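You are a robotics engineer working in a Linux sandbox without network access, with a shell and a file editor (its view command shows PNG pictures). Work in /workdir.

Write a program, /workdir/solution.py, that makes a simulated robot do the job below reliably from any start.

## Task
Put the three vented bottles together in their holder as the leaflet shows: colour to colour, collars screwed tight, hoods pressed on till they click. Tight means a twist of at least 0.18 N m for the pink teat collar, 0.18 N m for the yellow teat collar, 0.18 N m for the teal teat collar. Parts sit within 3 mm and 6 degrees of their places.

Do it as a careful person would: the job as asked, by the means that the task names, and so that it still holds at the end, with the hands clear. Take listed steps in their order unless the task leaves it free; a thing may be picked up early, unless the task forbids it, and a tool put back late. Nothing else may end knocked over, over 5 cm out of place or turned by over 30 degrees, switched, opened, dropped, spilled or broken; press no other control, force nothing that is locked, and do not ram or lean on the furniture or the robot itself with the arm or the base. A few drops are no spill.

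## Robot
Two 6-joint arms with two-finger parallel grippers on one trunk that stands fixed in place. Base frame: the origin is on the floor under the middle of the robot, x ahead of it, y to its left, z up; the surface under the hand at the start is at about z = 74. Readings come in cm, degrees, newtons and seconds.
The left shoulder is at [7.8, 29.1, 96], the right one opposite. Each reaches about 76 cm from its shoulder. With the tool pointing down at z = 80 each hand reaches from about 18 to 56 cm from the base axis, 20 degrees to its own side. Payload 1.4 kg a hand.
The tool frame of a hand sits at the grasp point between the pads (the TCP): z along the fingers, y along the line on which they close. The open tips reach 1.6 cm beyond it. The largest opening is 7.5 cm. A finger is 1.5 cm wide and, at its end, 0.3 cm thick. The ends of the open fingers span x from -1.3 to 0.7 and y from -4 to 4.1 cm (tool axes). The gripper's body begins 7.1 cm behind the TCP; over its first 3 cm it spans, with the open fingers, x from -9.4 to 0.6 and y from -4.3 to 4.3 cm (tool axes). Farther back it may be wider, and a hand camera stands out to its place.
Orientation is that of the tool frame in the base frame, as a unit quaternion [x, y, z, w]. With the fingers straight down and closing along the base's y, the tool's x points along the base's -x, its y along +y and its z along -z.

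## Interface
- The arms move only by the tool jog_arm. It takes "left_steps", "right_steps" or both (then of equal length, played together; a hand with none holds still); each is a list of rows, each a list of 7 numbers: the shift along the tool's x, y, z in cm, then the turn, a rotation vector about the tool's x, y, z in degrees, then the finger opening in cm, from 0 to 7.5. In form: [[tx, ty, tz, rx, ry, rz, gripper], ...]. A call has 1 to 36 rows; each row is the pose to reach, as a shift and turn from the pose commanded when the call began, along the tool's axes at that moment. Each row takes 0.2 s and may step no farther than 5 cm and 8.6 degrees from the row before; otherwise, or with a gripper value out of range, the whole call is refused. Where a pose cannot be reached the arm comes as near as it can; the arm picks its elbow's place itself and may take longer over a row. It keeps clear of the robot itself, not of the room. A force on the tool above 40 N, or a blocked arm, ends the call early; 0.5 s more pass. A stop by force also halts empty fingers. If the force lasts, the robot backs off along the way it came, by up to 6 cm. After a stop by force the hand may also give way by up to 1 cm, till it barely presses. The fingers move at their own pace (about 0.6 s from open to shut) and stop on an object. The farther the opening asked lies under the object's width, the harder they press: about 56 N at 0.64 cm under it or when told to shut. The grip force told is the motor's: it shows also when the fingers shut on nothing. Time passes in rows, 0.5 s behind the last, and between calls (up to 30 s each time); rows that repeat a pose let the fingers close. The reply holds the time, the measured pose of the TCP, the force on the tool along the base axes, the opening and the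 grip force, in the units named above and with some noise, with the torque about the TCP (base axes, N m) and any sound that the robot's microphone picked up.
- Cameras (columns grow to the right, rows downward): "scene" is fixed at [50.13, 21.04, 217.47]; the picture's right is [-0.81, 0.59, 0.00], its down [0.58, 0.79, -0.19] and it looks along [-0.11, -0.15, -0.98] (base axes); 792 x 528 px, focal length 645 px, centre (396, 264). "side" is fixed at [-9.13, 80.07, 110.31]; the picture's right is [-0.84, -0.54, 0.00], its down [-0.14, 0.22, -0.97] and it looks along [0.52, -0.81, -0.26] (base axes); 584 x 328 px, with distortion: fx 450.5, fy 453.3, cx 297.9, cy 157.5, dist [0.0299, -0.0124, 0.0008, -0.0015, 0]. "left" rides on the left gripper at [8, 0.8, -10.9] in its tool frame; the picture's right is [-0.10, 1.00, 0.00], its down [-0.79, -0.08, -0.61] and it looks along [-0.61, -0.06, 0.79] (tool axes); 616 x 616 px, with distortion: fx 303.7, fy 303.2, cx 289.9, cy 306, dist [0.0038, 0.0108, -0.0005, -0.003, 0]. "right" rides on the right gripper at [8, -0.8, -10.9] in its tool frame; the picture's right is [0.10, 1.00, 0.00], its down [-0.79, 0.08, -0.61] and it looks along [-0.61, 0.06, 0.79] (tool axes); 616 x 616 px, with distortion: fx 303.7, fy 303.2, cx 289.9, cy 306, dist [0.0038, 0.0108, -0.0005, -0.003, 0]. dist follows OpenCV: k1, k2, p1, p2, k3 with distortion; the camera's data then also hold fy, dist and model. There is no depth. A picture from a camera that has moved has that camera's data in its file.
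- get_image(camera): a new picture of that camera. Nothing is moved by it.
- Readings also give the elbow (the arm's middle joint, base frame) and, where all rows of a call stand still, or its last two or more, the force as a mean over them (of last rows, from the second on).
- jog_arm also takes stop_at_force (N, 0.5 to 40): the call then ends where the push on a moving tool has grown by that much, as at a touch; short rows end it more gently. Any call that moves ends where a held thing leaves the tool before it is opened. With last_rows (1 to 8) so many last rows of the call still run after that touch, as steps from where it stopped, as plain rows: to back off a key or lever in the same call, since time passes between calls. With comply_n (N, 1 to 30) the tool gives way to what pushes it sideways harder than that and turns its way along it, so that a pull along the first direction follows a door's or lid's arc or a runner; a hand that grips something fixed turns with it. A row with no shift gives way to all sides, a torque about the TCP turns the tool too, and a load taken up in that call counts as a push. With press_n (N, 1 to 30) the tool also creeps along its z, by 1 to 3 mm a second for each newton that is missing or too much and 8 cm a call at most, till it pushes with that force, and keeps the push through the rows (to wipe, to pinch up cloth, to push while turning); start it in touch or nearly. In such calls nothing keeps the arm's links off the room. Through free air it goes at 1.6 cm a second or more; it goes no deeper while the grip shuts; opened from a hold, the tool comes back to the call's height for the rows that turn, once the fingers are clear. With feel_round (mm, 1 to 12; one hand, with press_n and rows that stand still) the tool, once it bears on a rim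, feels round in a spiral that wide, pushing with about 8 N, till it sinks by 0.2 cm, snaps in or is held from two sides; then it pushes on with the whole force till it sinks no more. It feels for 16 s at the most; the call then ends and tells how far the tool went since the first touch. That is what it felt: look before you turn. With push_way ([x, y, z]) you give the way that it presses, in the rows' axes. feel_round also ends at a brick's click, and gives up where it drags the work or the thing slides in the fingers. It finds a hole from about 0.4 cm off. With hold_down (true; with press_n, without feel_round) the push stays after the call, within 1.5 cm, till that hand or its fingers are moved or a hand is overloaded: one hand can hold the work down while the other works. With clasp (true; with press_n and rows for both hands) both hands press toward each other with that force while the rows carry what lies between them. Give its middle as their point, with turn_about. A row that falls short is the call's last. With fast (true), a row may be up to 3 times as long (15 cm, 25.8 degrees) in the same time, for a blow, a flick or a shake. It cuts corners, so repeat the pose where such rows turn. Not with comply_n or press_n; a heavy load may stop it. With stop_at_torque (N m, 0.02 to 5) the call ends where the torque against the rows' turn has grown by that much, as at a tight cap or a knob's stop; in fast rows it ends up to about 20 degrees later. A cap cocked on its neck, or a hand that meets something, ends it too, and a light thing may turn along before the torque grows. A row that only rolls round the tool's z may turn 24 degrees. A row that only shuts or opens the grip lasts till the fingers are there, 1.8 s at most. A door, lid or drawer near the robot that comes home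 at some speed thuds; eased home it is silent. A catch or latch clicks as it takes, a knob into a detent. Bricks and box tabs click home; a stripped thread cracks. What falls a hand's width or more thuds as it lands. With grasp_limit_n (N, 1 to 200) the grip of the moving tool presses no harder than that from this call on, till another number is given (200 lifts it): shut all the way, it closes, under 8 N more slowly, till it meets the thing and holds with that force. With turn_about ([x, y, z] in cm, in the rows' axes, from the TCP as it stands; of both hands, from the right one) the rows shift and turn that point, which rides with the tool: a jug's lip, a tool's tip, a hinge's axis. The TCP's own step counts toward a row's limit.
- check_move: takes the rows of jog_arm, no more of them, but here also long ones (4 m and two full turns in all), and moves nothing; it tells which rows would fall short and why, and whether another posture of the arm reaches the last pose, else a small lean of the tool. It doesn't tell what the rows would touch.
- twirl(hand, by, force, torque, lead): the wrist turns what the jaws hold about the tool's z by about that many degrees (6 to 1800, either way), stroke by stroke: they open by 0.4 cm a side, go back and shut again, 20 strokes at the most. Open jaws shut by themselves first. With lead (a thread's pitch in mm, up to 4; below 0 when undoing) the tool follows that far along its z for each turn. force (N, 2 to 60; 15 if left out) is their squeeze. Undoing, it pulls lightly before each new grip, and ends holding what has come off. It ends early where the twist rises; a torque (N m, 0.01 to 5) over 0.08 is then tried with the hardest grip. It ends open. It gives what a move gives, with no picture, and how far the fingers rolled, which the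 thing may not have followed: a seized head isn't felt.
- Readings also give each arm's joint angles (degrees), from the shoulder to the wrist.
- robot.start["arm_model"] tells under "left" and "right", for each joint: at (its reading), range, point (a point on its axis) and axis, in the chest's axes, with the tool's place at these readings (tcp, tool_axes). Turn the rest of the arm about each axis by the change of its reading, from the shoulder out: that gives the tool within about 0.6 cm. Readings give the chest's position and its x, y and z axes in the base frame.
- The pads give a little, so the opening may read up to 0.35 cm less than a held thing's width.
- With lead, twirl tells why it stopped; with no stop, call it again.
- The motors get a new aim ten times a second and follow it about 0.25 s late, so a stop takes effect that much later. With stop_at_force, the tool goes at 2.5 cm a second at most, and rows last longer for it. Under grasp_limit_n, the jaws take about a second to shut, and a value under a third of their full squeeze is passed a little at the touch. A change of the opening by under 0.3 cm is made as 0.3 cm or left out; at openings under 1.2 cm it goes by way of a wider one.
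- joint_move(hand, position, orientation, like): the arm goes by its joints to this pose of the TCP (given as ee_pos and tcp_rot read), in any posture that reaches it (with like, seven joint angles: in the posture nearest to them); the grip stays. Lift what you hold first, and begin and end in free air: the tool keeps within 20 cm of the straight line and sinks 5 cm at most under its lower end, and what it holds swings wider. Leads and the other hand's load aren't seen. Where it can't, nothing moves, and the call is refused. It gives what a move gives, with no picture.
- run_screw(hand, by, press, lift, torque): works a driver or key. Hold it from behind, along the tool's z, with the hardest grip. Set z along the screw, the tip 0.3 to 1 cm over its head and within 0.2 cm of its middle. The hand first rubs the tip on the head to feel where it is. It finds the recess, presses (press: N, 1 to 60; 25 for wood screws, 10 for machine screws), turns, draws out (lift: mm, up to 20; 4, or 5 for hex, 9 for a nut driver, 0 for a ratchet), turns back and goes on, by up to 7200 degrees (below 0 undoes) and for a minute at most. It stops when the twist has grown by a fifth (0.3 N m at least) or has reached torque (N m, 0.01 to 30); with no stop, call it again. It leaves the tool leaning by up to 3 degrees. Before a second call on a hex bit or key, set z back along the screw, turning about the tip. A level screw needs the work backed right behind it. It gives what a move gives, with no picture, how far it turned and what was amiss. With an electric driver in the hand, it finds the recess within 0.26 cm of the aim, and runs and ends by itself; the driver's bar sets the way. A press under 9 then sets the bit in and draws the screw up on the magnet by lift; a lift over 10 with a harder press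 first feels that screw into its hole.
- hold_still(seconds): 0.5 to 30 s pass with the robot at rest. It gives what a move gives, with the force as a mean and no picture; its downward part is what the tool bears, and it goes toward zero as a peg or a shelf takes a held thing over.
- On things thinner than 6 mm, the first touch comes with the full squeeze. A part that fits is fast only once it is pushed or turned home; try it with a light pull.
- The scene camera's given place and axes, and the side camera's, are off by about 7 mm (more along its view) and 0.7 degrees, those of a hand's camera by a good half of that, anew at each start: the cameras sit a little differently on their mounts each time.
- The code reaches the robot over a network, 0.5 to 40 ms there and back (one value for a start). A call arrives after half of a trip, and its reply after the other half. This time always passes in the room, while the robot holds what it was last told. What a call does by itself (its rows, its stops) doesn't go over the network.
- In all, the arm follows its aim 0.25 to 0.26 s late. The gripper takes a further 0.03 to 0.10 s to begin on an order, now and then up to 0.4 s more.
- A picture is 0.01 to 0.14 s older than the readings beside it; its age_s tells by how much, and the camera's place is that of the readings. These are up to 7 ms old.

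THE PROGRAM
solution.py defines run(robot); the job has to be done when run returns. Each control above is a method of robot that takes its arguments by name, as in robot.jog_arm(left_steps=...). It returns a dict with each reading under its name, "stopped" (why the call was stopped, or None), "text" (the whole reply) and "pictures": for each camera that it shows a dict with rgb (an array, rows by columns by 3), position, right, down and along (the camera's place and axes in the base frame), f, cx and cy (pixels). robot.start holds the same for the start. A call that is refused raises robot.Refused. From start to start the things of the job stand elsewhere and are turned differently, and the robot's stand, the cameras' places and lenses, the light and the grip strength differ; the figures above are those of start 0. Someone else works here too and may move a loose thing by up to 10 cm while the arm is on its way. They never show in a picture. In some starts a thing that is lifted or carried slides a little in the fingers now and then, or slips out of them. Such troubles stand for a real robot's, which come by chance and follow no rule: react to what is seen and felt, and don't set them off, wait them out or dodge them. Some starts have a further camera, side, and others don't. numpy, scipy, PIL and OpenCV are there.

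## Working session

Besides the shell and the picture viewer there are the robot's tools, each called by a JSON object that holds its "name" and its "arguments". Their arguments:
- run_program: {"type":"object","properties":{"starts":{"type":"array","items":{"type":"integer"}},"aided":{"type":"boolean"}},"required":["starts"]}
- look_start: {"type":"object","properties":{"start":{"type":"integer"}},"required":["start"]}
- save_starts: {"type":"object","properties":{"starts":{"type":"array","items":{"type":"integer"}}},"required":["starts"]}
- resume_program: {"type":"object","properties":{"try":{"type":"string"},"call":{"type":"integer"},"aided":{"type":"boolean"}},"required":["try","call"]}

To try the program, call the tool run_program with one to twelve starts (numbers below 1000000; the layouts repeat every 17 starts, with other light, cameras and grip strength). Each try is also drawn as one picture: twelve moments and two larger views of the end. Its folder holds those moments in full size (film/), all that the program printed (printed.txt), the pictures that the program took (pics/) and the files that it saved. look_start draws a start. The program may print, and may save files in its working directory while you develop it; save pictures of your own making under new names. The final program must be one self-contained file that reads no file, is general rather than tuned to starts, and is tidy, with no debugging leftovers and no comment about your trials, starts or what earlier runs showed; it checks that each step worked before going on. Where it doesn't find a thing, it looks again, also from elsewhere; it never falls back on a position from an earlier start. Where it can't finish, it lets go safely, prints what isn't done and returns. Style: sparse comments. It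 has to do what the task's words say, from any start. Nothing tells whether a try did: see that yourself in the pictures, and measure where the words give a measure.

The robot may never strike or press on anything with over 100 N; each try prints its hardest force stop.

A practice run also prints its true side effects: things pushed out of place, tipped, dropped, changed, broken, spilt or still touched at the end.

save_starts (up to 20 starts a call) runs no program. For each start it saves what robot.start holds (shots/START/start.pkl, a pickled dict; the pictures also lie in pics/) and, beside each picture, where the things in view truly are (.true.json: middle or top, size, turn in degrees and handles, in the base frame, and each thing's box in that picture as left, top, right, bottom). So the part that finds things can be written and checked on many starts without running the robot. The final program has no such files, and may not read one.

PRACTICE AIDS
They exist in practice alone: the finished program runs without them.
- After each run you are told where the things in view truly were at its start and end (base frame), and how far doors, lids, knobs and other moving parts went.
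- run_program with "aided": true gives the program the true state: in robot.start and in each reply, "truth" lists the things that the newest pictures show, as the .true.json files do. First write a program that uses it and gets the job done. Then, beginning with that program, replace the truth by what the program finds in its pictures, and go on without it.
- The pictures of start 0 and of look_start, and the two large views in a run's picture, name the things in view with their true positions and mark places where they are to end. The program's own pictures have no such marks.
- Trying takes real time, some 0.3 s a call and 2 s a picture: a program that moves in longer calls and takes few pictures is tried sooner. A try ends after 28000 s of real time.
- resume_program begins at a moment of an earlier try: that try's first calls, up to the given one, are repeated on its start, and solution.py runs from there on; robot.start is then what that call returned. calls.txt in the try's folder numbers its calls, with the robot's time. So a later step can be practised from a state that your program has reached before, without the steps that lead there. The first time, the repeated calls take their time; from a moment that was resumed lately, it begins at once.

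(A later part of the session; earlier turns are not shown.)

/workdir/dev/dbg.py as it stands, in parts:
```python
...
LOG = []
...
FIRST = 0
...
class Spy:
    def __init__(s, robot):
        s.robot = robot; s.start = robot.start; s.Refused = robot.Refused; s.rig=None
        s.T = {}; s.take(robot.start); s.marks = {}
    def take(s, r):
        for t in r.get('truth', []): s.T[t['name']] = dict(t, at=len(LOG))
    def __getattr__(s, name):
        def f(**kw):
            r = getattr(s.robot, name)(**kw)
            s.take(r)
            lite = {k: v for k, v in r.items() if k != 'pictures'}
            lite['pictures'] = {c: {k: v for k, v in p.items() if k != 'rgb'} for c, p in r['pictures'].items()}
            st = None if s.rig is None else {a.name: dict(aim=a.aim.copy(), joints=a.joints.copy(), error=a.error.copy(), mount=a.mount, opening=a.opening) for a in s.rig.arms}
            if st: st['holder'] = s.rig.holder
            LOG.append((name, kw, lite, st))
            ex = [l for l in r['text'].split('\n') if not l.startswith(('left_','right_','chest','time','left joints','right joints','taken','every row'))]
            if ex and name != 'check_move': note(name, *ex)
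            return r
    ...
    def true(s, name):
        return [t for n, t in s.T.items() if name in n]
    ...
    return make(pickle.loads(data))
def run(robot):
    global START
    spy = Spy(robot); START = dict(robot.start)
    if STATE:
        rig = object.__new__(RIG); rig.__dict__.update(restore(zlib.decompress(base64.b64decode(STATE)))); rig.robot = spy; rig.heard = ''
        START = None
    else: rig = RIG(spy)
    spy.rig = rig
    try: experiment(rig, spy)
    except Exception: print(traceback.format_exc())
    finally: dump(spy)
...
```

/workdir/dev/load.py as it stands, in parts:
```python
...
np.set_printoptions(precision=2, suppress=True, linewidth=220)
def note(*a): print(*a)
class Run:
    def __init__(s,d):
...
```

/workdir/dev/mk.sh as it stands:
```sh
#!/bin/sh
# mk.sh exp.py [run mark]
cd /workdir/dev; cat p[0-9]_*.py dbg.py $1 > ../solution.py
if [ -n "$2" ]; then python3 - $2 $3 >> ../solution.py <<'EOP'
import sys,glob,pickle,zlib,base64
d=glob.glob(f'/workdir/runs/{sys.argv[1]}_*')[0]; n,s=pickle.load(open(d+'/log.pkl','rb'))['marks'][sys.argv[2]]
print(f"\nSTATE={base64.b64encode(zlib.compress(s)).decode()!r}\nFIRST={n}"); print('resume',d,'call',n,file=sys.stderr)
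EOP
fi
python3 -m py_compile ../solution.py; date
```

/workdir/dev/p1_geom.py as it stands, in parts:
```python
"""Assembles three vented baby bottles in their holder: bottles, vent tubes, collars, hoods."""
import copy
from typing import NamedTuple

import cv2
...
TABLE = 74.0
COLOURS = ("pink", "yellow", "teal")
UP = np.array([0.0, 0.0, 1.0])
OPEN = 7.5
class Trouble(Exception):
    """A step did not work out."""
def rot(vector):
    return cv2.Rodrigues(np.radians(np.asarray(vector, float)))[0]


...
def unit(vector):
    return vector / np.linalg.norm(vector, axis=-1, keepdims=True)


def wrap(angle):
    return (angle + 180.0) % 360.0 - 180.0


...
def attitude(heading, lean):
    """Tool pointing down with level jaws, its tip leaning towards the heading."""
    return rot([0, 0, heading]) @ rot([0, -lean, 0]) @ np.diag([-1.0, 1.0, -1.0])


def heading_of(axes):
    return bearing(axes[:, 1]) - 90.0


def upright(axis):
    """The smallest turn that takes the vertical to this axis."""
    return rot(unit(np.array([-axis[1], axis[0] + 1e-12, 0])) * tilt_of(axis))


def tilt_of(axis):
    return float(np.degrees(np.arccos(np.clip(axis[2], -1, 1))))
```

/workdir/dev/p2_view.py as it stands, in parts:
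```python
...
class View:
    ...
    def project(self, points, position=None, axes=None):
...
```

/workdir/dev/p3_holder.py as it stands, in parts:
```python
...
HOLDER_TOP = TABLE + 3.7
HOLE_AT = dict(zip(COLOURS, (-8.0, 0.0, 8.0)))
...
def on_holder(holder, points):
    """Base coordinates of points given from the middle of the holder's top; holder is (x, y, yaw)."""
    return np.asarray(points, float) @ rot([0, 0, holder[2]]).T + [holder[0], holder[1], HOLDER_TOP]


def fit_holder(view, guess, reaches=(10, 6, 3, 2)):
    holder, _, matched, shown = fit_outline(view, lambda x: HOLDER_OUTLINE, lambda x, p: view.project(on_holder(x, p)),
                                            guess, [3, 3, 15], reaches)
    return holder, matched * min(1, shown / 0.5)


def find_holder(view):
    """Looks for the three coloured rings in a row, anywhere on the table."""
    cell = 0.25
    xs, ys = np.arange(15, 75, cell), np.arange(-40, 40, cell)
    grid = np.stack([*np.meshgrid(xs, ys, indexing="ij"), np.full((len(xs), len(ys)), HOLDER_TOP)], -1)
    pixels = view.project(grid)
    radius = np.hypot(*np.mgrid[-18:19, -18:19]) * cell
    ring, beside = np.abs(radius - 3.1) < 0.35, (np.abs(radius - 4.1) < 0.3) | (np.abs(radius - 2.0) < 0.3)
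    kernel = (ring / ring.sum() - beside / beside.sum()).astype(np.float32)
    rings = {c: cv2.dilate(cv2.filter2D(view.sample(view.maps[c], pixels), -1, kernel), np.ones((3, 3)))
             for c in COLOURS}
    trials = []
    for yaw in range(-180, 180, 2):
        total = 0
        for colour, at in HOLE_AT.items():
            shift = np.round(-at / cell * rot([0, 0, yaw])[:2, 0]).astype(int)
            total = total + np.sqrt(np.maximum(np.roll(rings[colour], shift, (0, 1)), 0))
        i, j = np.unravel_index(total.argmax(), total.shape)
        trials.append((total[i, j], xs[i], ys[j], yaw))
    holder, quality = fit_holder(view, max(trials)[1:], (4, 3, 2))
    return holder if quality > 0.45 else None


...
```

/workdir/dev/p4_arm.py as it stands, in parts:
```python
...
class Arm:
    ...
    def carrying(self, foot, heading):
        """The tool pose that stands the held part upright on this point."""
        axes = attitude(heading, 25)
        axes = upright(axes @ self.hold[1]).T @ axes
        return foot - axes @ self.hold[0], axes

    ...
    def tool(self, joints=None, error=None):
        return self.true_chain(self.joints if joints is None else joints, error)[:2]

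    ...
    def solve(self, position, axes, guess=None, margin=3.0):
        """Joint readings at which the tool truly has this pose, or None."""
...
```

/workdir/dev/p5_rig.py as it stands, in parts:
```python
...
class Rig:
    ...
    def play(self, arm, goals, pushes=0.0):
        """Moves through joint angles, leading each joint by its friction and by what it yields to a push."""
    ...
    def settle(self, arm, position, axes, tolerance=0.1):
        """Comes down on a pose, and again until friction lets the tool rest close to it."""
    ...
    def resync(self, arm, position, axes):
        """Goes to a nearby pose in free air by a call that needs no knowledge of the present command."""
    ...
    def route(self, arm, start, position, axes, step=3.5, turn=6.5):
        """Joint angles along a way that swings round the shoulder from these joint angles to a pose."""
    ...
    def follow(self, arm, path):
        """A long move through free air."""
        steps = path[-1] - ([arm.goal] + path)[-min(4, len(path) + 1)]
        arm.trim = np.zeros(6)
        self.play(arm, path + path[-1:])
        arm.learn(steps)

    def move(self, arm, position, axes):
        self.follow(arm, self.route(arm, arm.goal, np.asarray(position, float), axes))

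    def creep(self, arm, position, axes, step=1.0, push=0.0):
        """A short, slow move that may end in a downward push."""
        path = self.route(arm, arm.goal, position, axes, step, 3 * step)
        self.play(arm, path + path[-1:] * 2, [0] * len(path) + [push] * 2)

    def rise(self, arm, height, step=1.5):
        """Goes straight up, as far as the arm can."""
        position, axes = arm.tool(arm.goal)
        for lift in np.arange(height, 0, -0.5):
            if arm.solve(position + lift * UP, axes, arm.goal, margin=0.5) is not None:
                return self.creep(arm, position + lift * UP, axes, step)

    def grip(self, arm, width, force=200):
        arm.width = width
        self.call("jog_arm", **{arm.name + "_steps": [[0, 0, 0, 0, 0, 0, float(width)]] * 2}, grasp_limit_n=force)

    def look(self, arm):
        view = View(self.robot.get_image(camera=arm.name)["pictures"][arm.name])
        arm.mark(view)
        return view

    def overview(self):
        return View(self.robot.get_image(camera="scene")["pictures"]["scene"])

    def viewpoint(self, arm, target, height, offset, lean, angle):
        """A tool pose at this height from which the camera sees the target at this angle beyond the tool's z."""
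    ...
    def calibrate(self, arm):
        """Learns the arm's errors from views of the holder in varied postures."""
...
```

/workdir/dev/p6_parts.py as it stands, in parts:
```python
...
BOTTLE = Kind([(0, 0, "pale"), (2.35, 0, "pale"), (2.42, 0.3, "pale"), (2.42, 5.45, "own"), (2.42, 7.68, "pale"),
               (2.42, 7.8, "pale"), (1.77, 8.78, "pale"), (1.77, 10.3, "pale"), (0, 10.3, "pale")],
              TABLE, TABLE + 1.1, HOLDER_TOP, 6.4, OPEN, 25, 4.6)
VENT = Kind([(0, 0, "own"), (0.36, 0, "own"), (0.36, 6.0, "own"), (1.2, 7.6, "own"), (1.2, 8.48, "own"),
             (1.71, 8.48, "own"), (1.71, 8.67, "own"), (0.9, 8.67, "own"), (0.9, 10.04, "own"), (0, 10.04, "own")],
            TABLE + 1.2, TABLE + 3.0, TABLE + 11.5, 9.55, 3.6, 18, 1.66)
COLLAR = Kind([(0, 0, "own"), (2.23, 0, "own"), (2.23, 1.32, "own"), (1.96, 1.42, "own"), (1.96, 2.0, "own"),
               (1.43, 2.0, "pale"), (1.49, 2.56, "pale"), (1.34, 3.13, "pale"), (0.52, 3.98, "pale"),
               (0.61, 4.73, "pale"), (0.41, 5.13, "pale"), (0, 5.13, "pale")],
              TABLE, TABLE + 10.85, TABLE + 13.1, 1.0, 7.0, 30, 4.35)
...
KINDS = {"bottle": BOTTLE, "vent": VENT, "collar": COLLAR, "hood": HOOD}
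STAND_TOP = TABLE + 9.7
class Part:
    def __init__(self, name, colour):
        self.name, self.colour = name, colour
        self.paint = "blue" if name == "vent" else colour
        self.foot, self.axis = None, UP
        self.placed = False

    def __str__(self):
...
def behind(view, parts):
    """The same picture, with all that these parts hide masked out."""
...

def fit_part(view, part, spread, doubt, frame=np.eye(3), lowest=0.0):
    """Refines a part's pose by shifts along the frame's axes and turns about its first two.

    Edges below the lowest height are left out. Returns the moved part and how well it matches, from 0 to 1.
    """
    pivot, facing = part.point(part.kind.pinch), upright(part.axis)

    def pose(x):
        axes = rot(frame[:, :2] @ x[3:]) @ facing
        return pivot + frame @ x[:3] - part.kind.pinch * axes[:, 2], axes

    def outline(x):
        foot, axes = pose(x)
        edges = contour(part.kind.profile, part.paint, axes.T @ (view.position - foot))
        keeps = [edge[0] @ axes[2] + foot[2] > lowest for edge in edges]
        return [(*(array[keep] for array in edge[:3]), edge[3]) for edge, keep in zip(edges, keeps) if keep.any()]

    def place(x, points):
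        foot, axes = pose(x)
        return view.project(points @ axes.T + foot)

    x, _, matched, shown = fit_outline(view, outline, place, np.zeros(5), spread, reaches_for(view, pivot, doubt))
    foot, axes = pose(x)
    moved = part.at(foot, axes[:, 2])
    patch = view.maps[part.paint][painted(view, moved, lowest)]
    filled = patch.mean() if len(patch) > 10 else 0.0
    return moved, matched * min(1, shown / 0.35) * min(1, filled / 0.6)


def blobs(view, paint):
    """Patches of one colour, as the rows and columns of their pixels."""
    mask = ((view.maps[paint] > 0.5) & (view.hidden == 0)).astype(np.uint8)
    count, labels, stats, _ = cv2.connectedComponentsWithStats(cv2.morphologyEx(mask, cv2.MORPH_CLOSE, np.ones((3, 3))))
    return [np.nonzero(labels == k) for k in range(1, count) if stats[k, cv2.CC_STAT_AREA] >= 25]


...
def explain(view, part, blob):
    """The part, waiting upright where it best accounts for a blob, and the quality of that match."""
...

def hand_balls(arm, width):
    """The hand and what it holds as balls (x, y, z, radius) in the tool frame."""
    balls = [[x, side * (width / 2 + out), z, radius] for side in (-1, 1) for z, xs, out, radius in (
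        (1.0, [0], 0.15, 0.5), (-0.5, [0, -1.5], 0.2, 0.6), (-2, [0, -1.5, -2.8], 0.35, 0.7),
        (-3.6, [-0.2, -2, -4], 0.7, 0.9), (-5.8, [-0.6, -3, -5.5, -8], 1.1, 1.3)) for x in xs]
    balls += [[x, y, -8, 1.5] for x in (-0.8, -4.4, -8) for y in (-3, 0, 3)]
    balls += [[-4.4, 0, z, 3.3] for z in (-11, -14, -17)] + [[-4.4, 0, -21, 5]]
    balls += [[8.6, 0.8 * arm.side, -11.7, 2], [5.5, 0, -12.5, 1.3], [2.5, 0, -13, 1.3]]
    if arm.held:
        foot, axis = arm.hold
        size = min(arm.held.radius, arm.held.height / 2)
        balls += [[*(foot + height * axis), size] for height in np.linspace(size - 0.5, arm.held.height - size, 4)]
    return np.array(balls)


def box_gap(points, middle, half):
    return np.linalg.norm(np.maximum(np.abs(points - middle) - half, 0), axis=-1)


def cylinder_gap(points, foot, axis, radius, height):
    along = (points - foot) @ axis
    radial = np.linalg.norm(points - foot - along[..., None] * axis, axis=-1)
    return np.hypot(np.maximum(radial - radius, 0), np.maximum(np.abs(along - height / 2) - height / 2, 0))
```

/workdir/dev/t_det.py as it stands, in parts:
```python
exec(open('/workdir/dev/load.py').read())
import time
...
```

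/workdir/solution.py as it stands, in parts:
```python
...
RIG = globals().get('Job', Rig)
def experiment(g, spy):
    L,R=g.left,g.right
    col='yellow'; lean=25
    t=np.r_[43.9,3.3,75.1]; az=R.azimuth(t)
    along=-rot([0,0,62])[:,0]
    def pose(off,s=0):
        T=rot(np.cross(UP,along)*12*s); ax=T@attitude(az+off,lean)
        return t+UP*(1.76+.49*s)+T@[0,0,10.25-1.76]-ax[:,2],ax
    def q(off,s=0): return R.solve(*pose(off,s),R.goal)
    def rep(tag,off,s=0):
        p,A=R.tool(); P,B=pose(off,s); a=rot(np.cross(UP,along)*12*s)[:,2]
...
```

```bash
cd /workdir/dev; python3 - <<'E'
s=open('p6_parts.py').read()
s=s.replace("def fit_part(view, part, spread, doubt, frame=np.eye(3), lowest=0.0):","def fit_part(view, part, spread, doubt, frame=np.eye(3), lowest=0.0, pivot=None):")
s=s.replace('''    pivot, facing = part.point(part.kind.pinch), upright(part.axis)

    def pose(x):
        axes = rot(frame[:, :2] @ x[3:]) @ facing
        return pivot + frame @ x[:3] - part.kind.pinch * axes[:, 2], axes
''','''    pivot = part.point(part.kind.pinch) if pivot is None else pivot
    facing = upright(part.axis)

    def pose(x):
        turn = rot(frame[:, :2] @ x[3:])
        return pivot + frame @ x[:3] + turn @ (part.foot - pivot), turn @ facing
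''')
s=s.replace("def hand_balls(arm, width):","def hand_balls(arm, width, laden):").replace("    if arm.held:\n        foot, axis = arm.hold","    if laden and arm.held:\n        foot, axis = arm.hold")
s=s.replace('''def box_gap(''','''def pinching(point, axes):
    """The tool pose that has this point between the ends of the pads."""
    return point - axes[:, 2], axes


def box_gap(''')
open('p6_parts.py','w').write(s)
E
cat > p7_scene.py <<'E'


class Scene(Rig):
    """Knows where things are, and finds free ways between them."""

    def __init__(self, robot):
        super().__init__(robot)
        self.parts = {(name, colour): Part(name, colour) for name in KINDS for colour in COLOURS}
        self.stand = []

    def call(self, tool, **arguments):
        reply = super().call(tool, **arguments)
        self.align()
        return reply

    def other(self, arm):
        return self.right if arm is self.left else self.left

    def hole(self, colour):
        return on_holder(self.holder, [HOLE_AT[colour], 0, 0])[:2]

    def stack(self, colour):
        return [part for part in self.parts.values() if part.colour == colour and part.placed]

    def known(self):
        return [part for part in self.parts.values() if part.foot is not None]

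    def loose(self):
        return [part for part in self.parts.values() if not part.placed and all(part is not arm.held for arm in self.arms)]

    def align(self):
        """What sits on a bottle goes with it."""
        for part in self.parts.values():
            bottle = self.parts["bottle", part.colour]
            if part.placed and part is not bottle and bottle.foot is not None:
                part.foot, part.axis = bottle.point(part.kind.seat - BOTTLE.seat - part.sunk), bottle.axis

    # -------- free ways

    def room(self, arm, poses, width, ignore=(), laden=False):
        """The smallest gap round the hand in each of these poses."""
        balls = hand_balls(arm, width, laden)
        points = np.array([at + balls[:, :3] @ axes.T for at, axes in poses])
        gaps = [points[..., 2] - TABLE + 2 * (balls[:, 3] < 0.8), box_gap(points, [0, 0, 60], [15, 50, 29.5])]
        gaps += [cylinder_gap(points, side.points[0] - 10 * UP, UP, 7, 20) for side in self.arms]
        gaps += [cylinder_gap(points, np.r_[slot, TABLE], UP, 5.3, STAND_TOP - TABLE) + 2 * (balls[:, 3] < 0.8)
                 for slot in self.stand]
        if self.holder is not None:
            gaps.append(box_gap((points - on_holder(self.holder, [0, 0, -2])) @ rot([0, 0, self.holder[2]]), 0, [12, 4, 2]))
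        carried = [arm.held] + (self.stack(arm.held.colour) if arm.held and arm.held.kind is BOTTLE else [])
        gaps += [cylinder_gap(points, part.foot, part.axis, part.radius, part.height)
                 for part in self.known() if part not in ignore and part not in carried]
        return (np.min(gaps, 0) - balls[:, 3]).min(1)

    def stance(self, arm, pose_at, lift, width, ignore, shun=None):
        """The cost and heading of the best way to bring the hand to pose_at(heading) from this far above.

        Headings near the shunned bearing cost more. The cost is infinite if there is no way.
        """
        offsets = np.arange(-100, 101, 10)
        headings = arm.azimuth(pose_at(0)[0]) + offsets
        poses = [pose_at(heading) for heading in headings]
        room = self.room(arm, poses, width, ignore)
        costs = (offsets / 50) ** 2 + 3 * np.maximum(2.2 - room, 0) ** 2
        if shun is not None:
            costs += 1.5 * np.exp(-(np.sin(np.radians(headings - shun)) / 0.45) ** 2)
        for k in np.argsort(costs):
            low = arm.solve(*poses[k]) if room[k] > 0.4 else None
            if low is not None and arm.solve(poses[k][0] + lift * UP, poses[k][1], low) is not None:
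                return costs[k] + (max(55 - low[2], 0) / 12) ** 2, headings[k]
        return np.inf, None

    def travel(self, arm, position, axes):
        """Goes to a pose, rising on the way as far as needed to pass over everything."""
        if not self.other(arm).parked and not self.other(arm).held:
            self.park(self.other(arm))
        self.cross(arm, np.asarray(position, float), axes)

    def cross(self, arm, position, axes):
        def above(at, facing, height):
            inward = np.r_[unit((arm.points[0] - at)[:2]), 0]
            vias = (np.r_[at[:2], height] + pull * inward for pull in range(0, 16, 2))
            return next(((via, facing) for via in vias if arm.solve(via, facing, margin=1) is not None), (at, facing))

        ends, options = (arm.tool(arm.goal), (position, axes)), []
        need = np.clip(self.room(arm, ends, arm.width, laden=True).min() - 0.1, 0.9, 1.8)
        for height in np.arange(max(ends[0][0][2], position[2]), 112, 2):
            path = [arm.goal]
            for at, facing in (above(*ends[0], height), above(*ends[1], height), ends[1]):
                if np.abs(at - arm.tool(path[-1])[0]).max() + np.abs(facing - arm.tool(path[-1])[1]).max() > 0.02:
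                    path += path[1:][-1:] + self.route(arm, path[-1], at, facing)
            room = self.room(arm, [arm.tool(joints) for joints in path], arm.width, laden=True)
            options.append((np.maximum(need - room, 0).sum(), height, path))
            if room.min() >= need:
                break
        note('      cross', arm.name, position, [(round(o[0], 1), round(o[1])) for o in options][-3:])  #D
        self.follow(arm, min(options)[2])

    def park(self, arm):
        self.cross(arm, np.array([28.0, arm.side * 40, 101]), attitude(arm.side * 20, 5))
        arm.parked = True

    # -------- finding things

    def set_holder(self, holder):
        for colour in COLOURS:
            bottle = self.parts["bottle", colour]
            if bottle.placed:
                bottle.foot, bottle.axis = np.r_[on_holder(holder, [HOLE_AT[colour], 0, 0])[:2], BOTTLE.seat], UP
        self.holder = holder
        self.align()

    def prepare(self):
        """Finds the holder and calibrates both arms on it."""
        for arm in self.arms:
            self.park(arm)
        for _ in range(4):
            self.holder = find_holder(self.overview())
            if self.holder is None:
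                for arm in self.arms:
                    self.move(arm, [22, arm.side * 48, 104], attitude(arm.side * 45, 5))
                continue
            good = True
            for arm in self.arms:
                good = self.calibrate(arm) and good
                self.park(arm)
            if good:
                return
        raise Trouble("the holder is not seen clearly")

    def clear_view(self, view, subject):
        """The picture with the parts in front of this one masked out."""
        def distance(part):
            return np.linalg.norm(part.point(part.height / 2) - view.position)

        return behind(view, [part for part in self.known() if distance(part) < distance(subject)
                             and (part.name, part.colour) != (subject.name, subject.colour)])

    def sightings(self, view):
        """What each coloured patch of a picture is most likely to be, among the parts that are still loose."""
        loose = self.loose()
        view = behind(view, [part for part in self.known() if part not in loose])
        corners = view.project(on_holder(self.holder, list(itertools.product((-12.3, 12.3), (-4.3, 4.3), (0, -3.7)))))
        cv2.fillConvexPoly(view.hidden, cv2.convexHull(np.round(corners).astype(np.int32)), 1)
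        found = []
        for paint in {part.paint for part in loose}:
            kinds = {part.name: part for part in loose if part.paint == paint}.values()
            for blob in blobs(view, paint):
                seen, quality = max((explain(view, part, blob) for part in kinds), key=lambda match: match[1])
                if quality > 0.35 and unit(view.position - seen.foot)[2] > 0.5:
                    found.append((seen, quality, quality / np.linalg.norm(view.position - seen.foot) ** 2))
        return found

    def survey(self, wanted, places):
        """Looks at these places in turn until the wanted parts have each been seen from two sides."""
        found = self.sightings(self.overview())
        for arm, spot, offset in places:
            poses = [self.viewpoint(arm, np.r_[spot, TABLE + 5], 103, offset, lean, 16) for lean in range(8, 45, 6)]
            poses = [pose for pose in poses if arm.solve(*pose, margin=5) is not None and pose[0][0] > 25]
            if poses:
                self.travel(arm, *poses[0])
                found += self.sightings(self.look(arm))
                self.assign(found)
                if all(part.foot is not None for part in wanted):
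                    return True
        return False

    def assign(self, found):
        """Gives each loose part the place at which most sightings of its like agree."""
        taken = []
        for part in self.loose():
            alike = [match for match in found if (match[0].name, match[0].paint) == (part.name, part.paint)
                     and all(np.linalg.norm(match[0].foot - foot) > 3 for foot in taken)]
            groups = [[match for match in alike if np.linalg.norm(match[0].foot - seen.foot) < 2] for seen, *_ in alike]
            best = max(groups, key=lambda group: sum(match[1] for match in group), default=[])
            if sum(match[1] for match in best) > 1.05:
                part.foot = np.average([match[0].foot for match in best], 0, [match[2] for match in best])
                part.foot[2], part.axis = part.kind.rest, UP
                taken.append(part.foot)
                if part.kind is VENT and all(np.linalg.norm(part.foot[:2] - slot) > 1.5 for slot in self.stand):
                    self.stand.append(part.foot[:2])
            elif part.kind is VENT and any(part.foot is not None and np.linalg.norm(part.foot - foot) < 3 for foot in taken):
                part.foot = None
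            note('      at', part, part.foot, [round(m[1], 2) for m in best], off(part))  #D

    def places(self, side):
        arm = self.left if side > 0 else self.right
        return [(arm, [x, side * y], side * offset) for x, y, offset in (
            (34, 28, 0), (50, 27, -15), (36, 22, -50), (52, 34, 25), (32, 38, 45), (44, 12, -20), (30, 12, -30))]

    def search(self, part, near=None):
        """Looks for a part round the place where it was, then all over the table."""
        part.foot = None
        side = 1 if near is None or near[1] > 0 else -1
        places = self.places(side) + self.places(-side)
        if near is not None:
            places = [(places[0][0], near[:2], offset) for offset in (0, 40, -40)] + places
        if not self.survey([part], places):
            raise Trouble(f"the {part} is nowhere to be seen")

    def see_holder(self, view):
        """Measures the holder anew in a hand's picture."""
        view = behind(view, self.known())
        holder, quality = fit_holder(view, self.holder, (14, 9, 5, 3, 2), 0.2)
        note('      holder', holder - self.holder, quality)  #D
        if quality < 0.55:
            holder = find_holder(view)
        if holder is None:
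            raise Trouble("the holder is not where it was")
        self.set_holder(holder)

    def see_seat(self, view, colour):
        """The middle of the place where the next part of this colour goes, as this picture shows it."""
        self.see_holder(view)
        bottle = self.parts["bottle", colour]
        if not bottle.placed:
            return self.hole(colour)
        base = self.parts["collar", colour] if self.parts["collar", colour].placed else bottle
        seen, quality = fit_part(self.clear_view(view, base), base, [0.15, 0.15, 0.1, 0.7, 0.7], 0.4, lowest=HOLDER_TOP + 0.3)
        note('      seat', base, seen.foot - base.foot, seen.axis, quality, off(seen))  #D
        if quality > 0.4:
            bottle.foot = bottle.foot + (seen.point(base.kind.pinch) - base.point(base.kind.pinch)) * [1, 1, 0]
            self.align()
        return bottle.foot[:2]

    def see_held(self, arm, view):
        """Measures how the held part sits between the fingers."""
        part, (position, axes) = arm.held, arm.tool()
        pivot, across = position + axes[:, 2], axes[:, 1]
        frame = np.stack([unit(np.cross(across, part.axis)), across, part.axis], 1)
        view = behind(view, [other for other in self.stack(part.colour) if part.kind is BOTTLE and other.kind is COLLAR])
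        fits = []
        for drop, swing in ((0, 0), (0.7, 0), (0, 10), (0, -10), (1.4, 0), (0, 22), (0, -22)):
            turn = rot(swing * across)
            guess = part.at(pivot + turn @ (part.foot - pivot) - drop * UP, turn @ part.axis)
            fits.append(fit_part(view, guess, [0.5, 0.12, 0.5, 1.0, 6], 0.5, frame, pivot=pivot))
            if fits[-1][1] > 0.65:
                break
        seen, quality = max(fits, key=lambda fit: fit[1])
        note('      held', part, seen.foot - part.foot, seen.axis - part.axis, [round(f[1], 2) for f in fits], off(seen))  #D
        if quality < 0.35:
            raise Trouble(f"the {part} is not seen in the hand")
        arm.take(part, seen.foot, seen.axis)
E
cat > p8_job.py <<'E'


# ---------------------------------------------------------------- the job

THREAD_TURN, THREAD_PITCH = 660, 0.4
TIGHT = 0.38


class Job(Scene):
    def plan(self, part):
        """The arm and tool axes with which a part can be both picked up and set in its place."""
        kind = part.kind
        pinch, seat = part.point(kind.pinch), np.r_[self.hole(part.colour), kind.seat + kind.pinch]
        for arm in sorted(self.arms, key=lambda arm: arm.distance(pinch)):
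            options = []
            for lean in range(15, 50, 5):
                cost, heading = self.stance(arm, lambda h: pinching(pinch, attitude(h, lean)), self.headroom(part),
                                            kind.opening, [part])
                if heading is not None:
                    cost += self.stance(arm, lambda h: pinching(seat, attitude(h, lean)), kind.rim + 1.8 - kind.seat,
                                        kind.opening, self.stack(part.colour) + [part], self.holder[2])[0]
                    options.append((cost + ((lean - 25) / 12) ** 2, heading, lean))
            if options and min(options)[0] < np.inf:
                note('   plan', part, arm.name, np.array(min(options)), arm.azimuth(pinch), arm.distance(pinch))  #D
                return arm, attitude(*min(options)[1:])
        raise Trouble(f"no hand can take the {part} to its place")

    @staticmethod
    def headroom(part):
        return 9.8 if part.kind is VENT else part.height - part.kind.pinch + 2.2

    def pick(self, part):
        kind = part.kind
        for _ in range(4):
            if part.foot is None:
                self.search(part)
            arm, axes = self.plan(part)
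            arm.width, expected = kind.opening, part.foot
            self.travel(arm, *pinching(part.point(part.height + 2.2), axes))
            view = self.clear_view(self.look(arm), part)
            seen, quality = fit_part(view, part, [1, 1, 0.12, 1, 1], 0.8, lowest=STAND_TOP if kind is VENT else 0)
            note('   pick', part, seen.foot - part.foot, quality, off(seen))  #D
            if quality < 0.5:
                self.search(part, expected)
                continue
            part.foot = seen.foot
            if np.linalg.norm(seen.foot - expected) < 1:
                break
        else:
            raise Trouble(f"the {part} does not stay where it is seen")
        position = pinching(part.point(kind.pinch), axes)[0]
        self.creep(arm, position + (part.height - kind.pinch + 1) * UP, axes)
        self.creep(arm, position, axes)
        self.grip(arm, 0, kind.squeeze)
        note('   grip', arm.tool()[0] - position, arm.opening)  #D
        if abs(arm.opening - kind.width) > 0.45:
            self.let_go(arm, part)
            raise Trouble(f"the {part} was not gripped")
        position, axes = arm.tool()
        arm.take(part, part.foot - axes[:, 1] * ((part.point(kind.pinch) - position) @ axes[:, 1]), part.axis)
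        self.rise(arm, 9.8 if kind is VENT else 4)
        return arm

    def let_go(self, arm, part):
        """Opens the hand and draws it up clear of a part."""
        arm.held = None
        self.grip(arm, part.kind.opening)
        top = max(other.point(other.height)[2] for other in self.stack(part.colour) + [part]
                  if np.linalg.norm(other.foot[:2] - part.foot[:2]) < 2)
        self.rise(arm, max(top + 3 - arm.tool()[0][2], 3))

    def put(self, arm):
        """Lines the held part up over its place by sight, lowers it and lets go."""
        part = arm.held
        kind, stack = part.kind, self.stack(part.colour)
        seat = self.hole(part.colour)
        _, heading = self.stance(arm, lambda h: arm.carrying(np.r_[seat, kind.seat], h), kind.rim + 1.5 - kind.seat,
                                 kind.opening, stack, self.holder[2])
        if heading is None:
            raise Trouble(f"the {part} cannot be brought to its place as it is held")
        self.travel(arm, *arm.carrying(np.r_[seat, kind.rim + 1.2], heading))
        for attempt in range(6):
            view = self.look(arm)
            self.see_held(arm, view)
            seat = self.see_seat(view, part.colour)
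            miss = np.linalg.norm(part.foot[:2] - seat)
            note('   over', part, part.foot[:2] - seat, part.foot[2] - kind.rim, tilt_of(part.axis), off(part, seat))  #D
            if attempt and miss < (0.3 if kind is VENT else 0.12) + 0.03 * attempt and tilt_of(part.axis) < 2.5:
                break
            pose = arm.carrying(np.r_[seat, kind.rim + 1.0], heading)
            if miss > 1.5:
                self.travel(arm, *pose)
            self.settle(arm, *pose)
        else:
            raise Trouble(f"the {part} cannot be lined up")
        position, axes = arm.tool(arm.goal)
        foot = (position + axes @ arm.hold[0])[2]
        for height, push in ((kind.rim - 1.0, 0), (kind.seat + 0.25, 0) if kind is VENT else (kind.seat, 2)):
            self.creep(arm, position + (height - foot) * UP, axes, 0.7, push)
            note('   down', part.foot - np.r_[seat, height], arm.force)  #D
            if part.foot[2] > height + 0.5:
                self.rise(arm, kind.rim + 1.5 - height)
                raise Trouble(f"the {part} does not go down into its place")
        self.play(arm, [arm.goal])
        self.let_go(arm, part)
        self.check(arm, part)

    def check(self, arm, part):
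        """Looks whether a part sits in its place, and notes it as placed or loose."""
        view = self.look(arm)
        part.placed = False
        seat = self.see_seat(view, part.colour)
        expected = part.at(np.r_[seat, part.kind.seat])
        lowest = VENT.rim if part.kind is VENT else HOLDER_TOP + 0.3
        seen, quality = fit_part(self.clear_view(view, expected), expected, [0.2, 0.2, 0.4, 3, 3], 0.6, lowest=lowest)
        shift = seen.point(part.kind.pinch) - expected.point(part.kind.pinch)
        note('   check', part, shift, tilt_of(seen.axis), quality, off(seen))  #D
        part.foot, part.axis = seen.foot, seen.axis
        if quality < 0.45 or np.linalg.norm(shift[:2]) > 0.5 or abs(shift[2]) > 0.5 or tilt_of(seen.axis) > 7:
            raise Trouble(f"the {part} does not sit in its place")
        part.placed = True
        self.set_holder(self.holder)

    def install(self, part):
        arm = next((arm for arm in self.arms if arm.held is part), None) or self.pick(part)
        self.put(arm)

    def turning(self, arm, point, lean, first, last, step=6):
        """Joint angles that turn the pinch about a vertical through a point, between two headings."""
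        path = [None]
        for heading in np.linspace(first, last, int(abs(last - first) / step) + 2):
            path.append(arm.solve(*pinching(point, attitude(heading, lean)), path[-1], margin=1))
            if path[-1] is None:
                raise Trouble(f"the {arm.name} hand cannot turn there")
        return path[1:]

    def screw(self, collar):
        """Runs a collar down its thread in the holder, then tightens it with the other hand on the bottle."""
        bottle = self.parts["bottle", collar.colour]
        point = np.r_[self.hole(collar.colour), COLLAR.seat + COLLAR.pinch]
        arm = min(self.arms, key=lambda arm: arm.distance(point))
        azimuth = arm.azimuth(point)
        for lean, span in ((20, 70), (25, 70), (25, 55), (30, 55), (30, 40), (35, 40), (35, 25)):
            poses = [pinching(point, attitude(azimuth + offset, lean)) for offset in np.linspace(-span, span, 9)]
            ends = [arm.solve(*poses[k]) for k in (0, -1)] + [arm.solve(poses[-1][0] + 7 * UP, poses[-1][1])]
            if (all(joints is not None for joints in ends) and min(ends[0][2], ends[1][2]) > 45
                    and self.room(arm, poses, 6.5, self.stack(collar.colour)).min() > 0.8):
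                break
        first, last = azimuth + span, azimuth - span
        note('   screw', arm.name, lean, span, arm.distance(point))  #D
        arm.width = 6.5
        self.travel(arm, *pinching(point + 6.3 * UP, attitude(first, lean)))
        point[:2] = self.see_seat(self.look(arm), collar.colour)
        self.settle(arm, *pinching(point + 5.5 * UP, attitude(first, lean)), 0.15)
        self.creep(arm, *pinching(point - collar.sunk * UP, attitude(first, lean)))
        while True:
            self.grip(arm, 0)
            if abs(arm.opening - COLLAR.width) > 0.35:
                self.let_go(arm, collar)
                raise Trouble(f"the {collar} was not gripped for turning")
            stroke = np.clip(THREAD_TURN - collar.turned, 30, 2 * span)
            path = self.turning(arm, point - collar.sunk * UP, lean, first, first - stroke)
            self.play(arm, path[:1] * 3 + path + path[-1:] * 4, [4, 8] + [11] * (len(path) + 2) + [6, 0, 0])
            collar.turned += stroke
            collar.sunk = min(collar.turned / 360 * THREAD_PITCH, 0.6)
            note('   stroke', collar.turned, arm.tool()[0] + arm.tool()[1][:, 2] - point, arm.torque, turns(collar))  #D
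            if collar.turned >= THREAD_TURN:
                break
            self.grip(arm, 6.5)
            path = self.turning(arm, point - collar.sunk * UP, lean, last, first, 7.5)
            self.play(arm, path + path[-1:])
        arm.take(bottle, bottle.foot, UP)
        bottle.placed = False
        mark('run down ' + collar.colour)  #D
        self.tighten(arm, collar)

    def tighten(self, arm, collar):
        bottle, helper = arm.held, self.other(arm)
        self.rise(arm, 4.5, 1.0)
        self.see_held(arm, self.look(arm))
        foot = np.array([30.0, arm.side * 8, 91.5])
        heading = arm.azimuth(foot) + 20
        self.travel(arm, *arm.carrying(foot, heading))
        axes = attitude(helper.azimuth(foot), 80)
        helper.width = OPEN
        self.cross(helper, *pinching(bottle.point(2.2) - 7 * axes[:, 2], axes))
        seen, quality = fit_part(self.look(helper), bottle, [1, 1, 1, 2, 2], 1.2)
        note('   meet', seen.foot - bottle.foot, seen.axis, quality, off(seen))  #D
        if quality < 0.35:
            raise Trouble(f"the {helper.name} hand does not see the {bottle}")
        self.creep(helper, *pinching(seen.point(2.2) - 4 * axes[:, 2], axes))
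        self.creep(helper, *pinching(seen.point(2.2), axes))
        self.grip(helper, 0, 35)
        note('   helper', helper.opening, helper.force, arm.force, turns(collar))  #D
        mark('both ' + collar.colour)  #D
        if abs(helper.opening - BOTTLE.width) < 0.45:
            collar.fast = self.twist(arm, collar)
        self.grip(helper, OPEN)
        self.creep(helper, *pinching(seen.point(2.2) - 7 * axes[:, 2], axes), 2)
        self.park(helper)
        self.put(arm)
        if not collar.fast:
            raise Trouble(f"the {collar} has not come tight")

    def twist(self, arm, collar):
        """Turns the held collar by small steps until the wrist feels that it is tight."""
        position, axes = arm.tool(arm.goal)
        point, angle, torque = position + axes[:, 2], 0.0, 0.0
        while torque < TIGHT and angle < 70:
            angle += 2.5 if torque < TIGHT / 2 else 1.2
            self.play(arm, [arm.solve(*pinching(point, rot([0, 0, -angle]) @ axes), arm.goal, margin=0.5)] * 3)
            torque = arm.torque[2] - np.cross(arm.tool()[1][:, 2], arm.force)[2] / 100
            note('   twist', angle, torque, arm.force, self.other(arm).torque, self.other(arm).force, wrap(heading_of(arm.tool()[1]) - heading_of(axes)))  #D
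        note(turns(collar))  #D
        self.play(arm, [arm.solve(*pinching(point, rot([0, 0, 4 - angle]) @ axes), arm.goal, margin=0.5)] * 3)
        return torque >= TIGHT

    def press(self, hood):
        """Pushes on the top of a hood with the shut fingers until it clicks."""
        top = hood.point(hood.height)
        arm = min(self.arms, key=lambda arm: arm.distance(top))

        def touching(point, axes):
            return point - axes @ [0.5, 0, 1.55], axes

        options = []
        for lean in range(10, 36, 5):
            cost, heading = self.stance(arm, lambda h: touching(top, attitude(h, lean)), 3.5, 0, self.stack(hood.colour),
                                        self.holder[2])
            options.append((cost + ((lean - 10) / 10) ** 2, lean, heading))
        cost, lean, heading = min(options)
        if heading is None:
            raise Trouble(f"no hand can press on the {hood}")
        axes, arm.width = attitude(heading, lean), OPEN
        self.travel(arm, *touching(top + 3 * UP, axes))
        top[:2] = self.see_seat(self.look(arm), hood.colour)
        self.grip(arm, 0, 20)
        self.settle(arm, *touching(top + 1.2 * UP, axes), 0.12)
        self.creep(arm, *touching(top, axes), 0.5)
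        self.heard, force = "", 4
        while force < 24 and not hood.fast:
            force += 2.5
            self.play(arm, [arm.goal] * 4, force)
            hood.fast = "snap" in self.heard or "click" in self.heard
            note('   press', lean, force, arm.force, arm.tool()[0] - touching(top, axes)[0], hood.fast)  #D
        self.play(arm, [arm.goal] * 4, np.linspace(force, 0, 4))
        self.rise(arm, 3)
        self.grip(arm, OPEN)
        self.check(arm, hood)
        if not hood.fast:
            raise Trouble(f"the {hood} has not clicked")

    def recover(self):
        """Gets both hands into free air after a step went wrong."""
        for arm in self.arms:
            if arm.held and arm.opening < arm.held.kind.width / 2:
                arm.held = None
            if arm.adrift:
                position, axes = arm.tool()
                self.resync(arm, position + 1.0 * UP, axes)

    def persist(self, step, part):
        mark(f'{step.__name__} {part.name} {part.colour}')  #D
        for _ in range(2):
            try:
                return step(part)
            except (Trouble, self.robot.Refused) as trouble:
                print(f"Trying again: {trouble}.")
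                self.recover()
        raise Trouble(f"gave up on the {part}")

    def work(self):
        if self.holder is None:  #D
            self.prepare()
            for side, names in ((-1, ("collar", "hood")), (1, ("bottle", "vent"))):
                self.survey([part for part in self.parts.values() if part.name in names], self.places(side))
        for name in KINDS:
            for colour in self.order(name):
                part = self.parts[name, colour]
                if not part.placed:
                    self.persist(self.install, part)
                if name in ("collar", "hood") and not part.fast:
                    self.persist(self.screw if name == "collar" else self.press, part)
        for arm in self.arms:
            self.park(arm)

    def order(self, name):
        """The colours, from the hole farthest from the side on which these parts wait."""
        sides = [part.foot[1] for part in self.known() if part.name == name and not part.placed]
        return sorted(COLOURS, key=lambda colour: self.hole(colour)[1] * np.sign(sum(sides)))
E
python3 - <<'E'
s=open('/workdir/dev/p6_parts.py').read()
s=s.replace("        self.placed = False\n","        self.placed = self.fast = False\n        self.turned = self.sunk = 0.0\n")
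open('/workdir/dev/p6_parts.py','w').write(s)
s=open('/workdir/dev/p1_geom.py').read()
s=s.replace("import copy\n","import copy\nimport itertools\n")
open('/workdir/dev/p1_geom.py','w').write(s)
s=open('/workdir/dev/p3_holder.py').read()
s=s.replace("def fit_holder(view, guess, reaches=(10, 6, 3, 2)):","def fit_holder(view, guess, reaches, needed):\n    \"\"\"Refines the holder's pose; the quality suffers if less than the needed share of it is in sight.\"\"\"").replace("min(1, shown / 0.5)","min(1, shown / needed)").replace("(4, 3, 2))\n    return holder if","(4, 3, 2), 0.4)\n    return holder if")
open('/workdir/dev/p3_holder.py','w').write(s)
s=open('/workdir/dev/dbg.py').read()
s=s.replace("        s.T = {}; s.take(robot.start); s.marks = {}","        s.T = {}; s.V = []; s.take(robot.start); s.marks = {}")
s=s.replace("        for t in r.get('truth', []): s.T[t['name']] = dict(t, at=len(LOG))","        for t in r.get('truth', []): s.T[t['name']] = dict(t, at=len(LOG))\n        if r['pictures']: s.V = r.get('truth', [])")
s=s.replace("'taken','every row'))]","'taken','every row','stops so far'))]")
s=s.replace("def run(robot):\n    global START\n    spy = Spy(robot)","def run(robot):\n    global START, SPY\n    SPY = spy = Spy(robot)")
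s+='''
NAMES = {'bottle': '%s vented bottle', 'collar': '%s teat collar', 'hood': '%s bottle hood', 'vent': 'vent tube%.0s'}
def truth_of(part):
    c = [t for t in SPY.V if t['name'] == NAMES[part.name] % part.colour]
    return min(c, key=lambda t: np.linalg.norm(part.point(part.height / 2) - t['centre'])) if c and part.foot is not None else None
def off(part, seat=None):
    t = truth_of(part)
    if not t: return ''
    h = SPY.true('holder')[0]
    if seat is not None:
        b = [x for x in SPY.V if x['name'] == NAMES['bottle'] % part.colour]
        ref = b[0]['centre'][:2] if b and part.name != 'bottle' else on_holder([*h['centre'][:2], h['yaw']], [HOLE_AT[part.colour], 0, 0])[:2]
        return f"TRUE miss {np.array(t['centre'][:2]) - ref} tilt {t['tilt']} foot {t['foot_top_z'][0]}"
    g = SPY.rig.holder
    p = on_holder([*h['centre'][:2], h['yaw']], (part.point(part.height / 2) - on_holder(g, [0, 0, 0])) @ rot([0, 0, g[2]]))
    return f"ERR {p - t['centre']} tilt {t['tilt']}"
def turns(collar):
    if not SPY.T: return ''
    SPY.get_image(camera='scene' if not SIDE else 'side')
    c, b = [SPY.true(NAMES[n] % collar.colour)[0] for n in ('collar', 'bottle')]
    return f"TRUE rel {wrap(c['yaw'] - b['yaw'])} bottle {b['yaw']} {b['centre']} tilt {b['tilt']} dz {c['centre'][2] - b['centre'][2]:.1f} age {len(LOG) - 1 - c['at']} {len(LOG) - 1 - b['at']}"
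SIDE = False
def mark(tag): SPY.mark(tag)
'''
s=s.replace("def note(*a):\n    print(f'[{len(LOG)+FIRST}]', *[round(float(v),2) if isinstance(v,(float,np.floating)) else v for v in a])","def note(*a):\n    print(f'[{len(LOG)+FIRST}]', *[round(float(v),2) if isinstance(v,(float,np.floating)) else str(v).replace('np.float64','') for v in a])")
open('/workdir/dev/dbg.py','w').write(s)
open('/workdir/dev/main.py','w').write("def experiment(g, spy):\n    g.work()\n")
s=open('/workdir/dev/load.py').read()
s+="\ndef off(*a): return ''\ndef mark(*a): pass\ndef turns(*a): return ''\n"
open('/workdir/dev/load.py','w').write(s)
E
cat > t_plan.py <<'E'
exec(open('/workdir/dev/load.py').read())
import json,time
def truth(s):
    out={}
    for f in glob.glob(f'/workdir/shots/{s}/pics/*.true.json'):
        for v in json.load(open(f)).values():
            if isinstance(v,list):
                for t in v: out[(t['name'],tuple(t['centre']))]=t
    return list(out.values())
N={'bottle': '%s vented bottle', 'collar': '%s teat collar', 'hood': '%s bottle hood'}
def world(s):
    class R: start=pickle.load(open(f'/workdir/shots/{s}/start.pkl','rb'))
    g=Job(R); T=truth(s)+truth(s+17)
    h=[t for t in T if 'holder' in t['name']][0]; g.holder=np.r_[h['centre'][:2],h['yaw']]
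    vents=sorted({tuple(t['centre'][:2]) for t in T if t['name']=='vent tube'})
    for (n,c),p in g.parts.items():
        if n=='vent':
            if vents: p.foot=np.r_[vents.pop(),VENT.rest]; g.stand.append(p.foot[:2])
        else:
            t=[t for t in T if t['name']==N[n]%c]
            if t: p.foot=np.r_[t[0]['centre'][:2],TABLE]
    return g
if __name__=='__main__':
  for s in range(17):
    g=world(s); out=[]; t0=time.time()
    def note(*a): out.append(f"{a[1].name[0]}{a[1].colour[0]}:{a[2][0]} c{a[3][0]:.1f} o{a[3][1]-a[4]:.0f} l{a[3][2]:.0f}")
    for n in KINDS:
        for c in g.order(n):
            p=g.parts[n,c]
            if p.foot is not None:
                try: g.plan(p)
                except Trouble as e: out.append(f'FAIL {p} {p.foot}')
            p.placed=True; g.set_holder(g.holder)
    print(s,f'{time.time()-t0:.0f}s',*out,sep=' | ')
E
python3 t_plan.py
```

```text
0 | 1s | bt:l c1.0 o50 l25 | by:l c1.7 o-40 l30 | bp:l c1.4 o-0 l30 | vt:l c1.0 o40 l30 | vy:l c0.8 o30 l30 | vp:l c0.0 o0 l25 | cp:r c4.9 o70 l30 | cy:r c0.5 o0 l25 | ct:r c0.4 o10 l25 | hp:r c2.2 o30 l35 | hy:r c0.5 o-0 l25 | ht:r c0.3 o0 l25
1 | 2s | bt:l c1.1 o50 l25 | by:l c0.8 o-20 l25 | bp:l c1.4 o0 l20 | vt:l c1.0 o-40 l30 | vy:l c0.7 o-30 l30 | vp:l c0.0 o-0 l25 | cp:r c0.3 o-0 l30 | cy:r c0.3 o-10 l25 | ct:r c1.0 o40 l30 | hp:r c1.0 o-10 l30 | hy:r c0.4 o0 l25 | ht:r c0.2 o0 l25
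2 | 2s | bt:l c0.5 o30 l25 | by:l c1.0 o-31 l25 | bp:l c0.4 o0 l30 | vt:l c1.1 o-40 l30 | vy:l c0.8 o-30 l30 | vp:l c0.1 o0 l25 | cp:r c0.3 o-0 l30 | cy:r c0.7 o21 l30 | ct:r c0.6 o0 l25 | hp:r c2.0 o40 l30 | hy:r c0.8 o-0 l25 | ht:r c0.4 o0 l30
3 | 1s | bt:l c0.6 o30 l20 | by:l c1.7 o-51 l25 | bp:l c0.7 o0 l25 | vt:l c1.0 o-40 l30 | vy:l c0.7 o-30 l30 | vp:l c0.0 o-0 l25 | cp:r c0.8 o30 l20 | cy:r c0.3 o0 l25 | ct:r c0.7 o31 l30 | hp:r c0.5 o0 l20 | hy:r c0.3 o-0 l25 | ht:r c0.2 o0 l25
4 | 2s | bt:l c0.9 o31 l30 | by:l c0.5 o-20 l25 | bp:l c0.4 o-0 l30 | vt:l c1.5 o30 l35 | vy:l c0.9 o30 l30 | vp:l c0.2 o0 l25 | cp:r c0.3 o-20 l25 | cy:r c1.0 o11 l30 | ct:r c1.2 o0 l30 | hp:r c1.0 o0 l25 | hy:r c1.3 o-0 l20 | ht:r c0.9 o0 l30
5 | 1s | bt:l c1.1 o50 l25 | by:l c1.2 o-41 l30 | bp:l c0.8 o0 l30 | vt:l c0.7 o-30 l30 | vy:l c0.6 o-30 l30 | vp:l c0.0 o-0 l25 | cp:r c1.8 o-60 l30 | cy:r c0.3 o0 l25 | ct:r c0.7 o30 l25 | hp:r c2.4 o60 l30 | hy:r c0.5 o0 l25 | ht:r c0.3 o0 l25
6 | 1s | bt:l c1.7 o50 l20 | by:l c1.3 o-50 l25 | bp:l c0.4 o-0 l25 | vt:l c1.4 o50 l25 | vy:l c1.4 o-40 l30 | vp:l c0.2 o0 l25 | cp:r c0.3 o20 l25 | cy:r c1.9 o40 l25 | ct:r c1.0 o0 l30 | hp:r c0.7 o0 l25 | hy:r c1.0 o-0 l25 | ht:r c0.8 o0 l30
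7 | 1s | bt:l c1.7 o60 l25 | by:l c0.5 o-20 l25 | bp:l c0.4 o0 l30 | vt:l c1.2 o-40 l30 | vy:l c1.0 o-30 l30 | vp:l c0.1 o0 l25 | cp:r c0.1 o0 l25 | cy:r c1.0 o31 l25 | ct:r c0.8 o0 l30 | hp:r c1.3 o-20 l30 | hy:r c0.9 o-0 l25 | ht:r c0.6 o0 l30
8 | 1s | bt:l c0.2 o-10 l25 | by:l c0.4 o-0 l25 | bp:l c0.5 o-0 l25 | vt:l c1.1 o40 l30 | vy:l c0.8 o30 l30 | vp:l c0.1 o0 l25 | cp:r c0.3 o-10 l20 | cy:r c0.4 o11 l30 | ct:r c0.6 o10 l30 | hp:r c1.1 o-20 l25 | hy:r c0.5 o0 l25 | ht:r c0.3 o0 l30
9 | 1s | bt:l c0.7 o-30 l25 | by:l c1.0 o-40 l25 | bp:l c0.4 o0 l30 | vt:l c0.8 o30 l30 | vy:l c0.7 o30 l30 | vp:l c0.1 o0 l25 | cp:r c5.9 o-80 l35 | cy:r c0.5 o21 l30 | ct:r c3.2 o61 l30 | hp:r c0.4 o-10 l25 | hy:r c0.5 o10 l25 | ht:r c0.3 o0 l25
10 | 1s | bt:l c0.3 o20 l25 | by:l c0.4 o-0 l25 | bp:l c0.5 o-0 l25 | vt:l c1.2 o40 l30 | vy:l c1.0 o40 l30 | vp:l c0.0 o0 l25 | cp:r c1.5 o60 l25 | cy:r c0.5 o11 l25 | ct:r c0.5 o0 l25 | hp:r c0.5 o-20 l25 | hy:r c0.6 o-0 l25 | ht:r c0.3 o0 l30
11 | 1s | bt:l c0.2 o20 l25 | by:l c0.5 o-0 l30 | bp:l c0.7 o0 l30 | vt:l c1.0 o-40 l30 | vy:l c0.8 o-30 l30 | vp:l c0.0 o-0 l25 | cp:r c0.3 o0 l25 | cy:r c0.5 o21 l25 | ct:r c3.2 o61 l25 | hp:r c0.4 o0 l25 | hy:r c0.4 o-0 l25 | ht:r c0.3 o0 l25
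12 | 2s | bt:l c1.0 o-50 l25 | by:l c1.3 o-30 l25 | bp:l c1.2 o0 l30 | vt:l c1.2 o40 l30 | vy:l c0.9 o30 l30 | vp:l c0.0 o0 l25 | cp:r c1.4 o-40 l30 | cy:r c1.1 o-40 l25 | ct:r c0.3 o0 l25 | hp:r c0.9 o0 l30 | hy:r c0.5 o-0 l25 | ht:r c0.2 o0 l25
13 | 2s | bt:l c1.5 o60 l25 | by:l c0.8 o-0 l30 | bp:l c1.2 o0 l30 | vt:l c0.7 o-30 l30 | vy:l c0.7 o-30 l30 | vp:l c0.2 o-0 l30 | cp:r c1.6 o-40 l30 | cy:r c0.5 o21 l25 | ct:r c1.4 o-50 l30 | hp:r c1.2 o0 l30 | hy:r c0.4 o-0 l25 | ht:r c0.2 o0 l25
14 | 1s | bt:l c0.9 o30 l25 | by:l c0.7 o-0 l30 | bp:l c1.0 o0 l30 | vt:l c0.4 o20 l25 | vy:l c0.3 o20 l25 | vp:l c0.2 o0 l30 | cp:r c2.3 o70 l25 | cy:r c0.5 o-20 l25 | ct:r c1.3 o50 l25 | hp:r c0.5 o0 l25 | hy:r c0.4 o-0 l25 | ht:r c0.3 o0 l25
15 | 1s | bt:l c1.6 o-50 l25 | by:l c0.4 o-0 l25 | bp:l c0.4 o-10 l25 | vt:l c1.5 o40 l30 | vy:l c1.2 o40 l30 | vp:l c0.3 o0 l25 | cp:r c0.1 o-0 l25 | cy:r c1.9 o50 l25 | ct:r c1.1 o0 l30 | hp:r c0.7 o0 l20 | hy:r c1.1 o-0 l25 | ht:r c0.9 o0 l30
16 | 1s | bt:l c0.1 o0 l25 | by:l c0.6 o-10 l25 | bp:l c0.5 o-0 l30 | vt:l c1.1 o40 l30 | vy:l c0.8 o30 l30 | vp:l c0.0 o0 l25 | cp:r c0.1 o-0 l25 | cy:r c0.7 o31 l30 | ct:r c0.4 o0 l30 | hp:r c0.4 o0 l25 | hy:r c0.7 o-30 l25 | ht:r c0.2 o0 l25
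```

```bash
cd /workdir/dev; ./mk.sh main.py
```

```text
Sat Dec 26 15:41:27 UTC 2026
```

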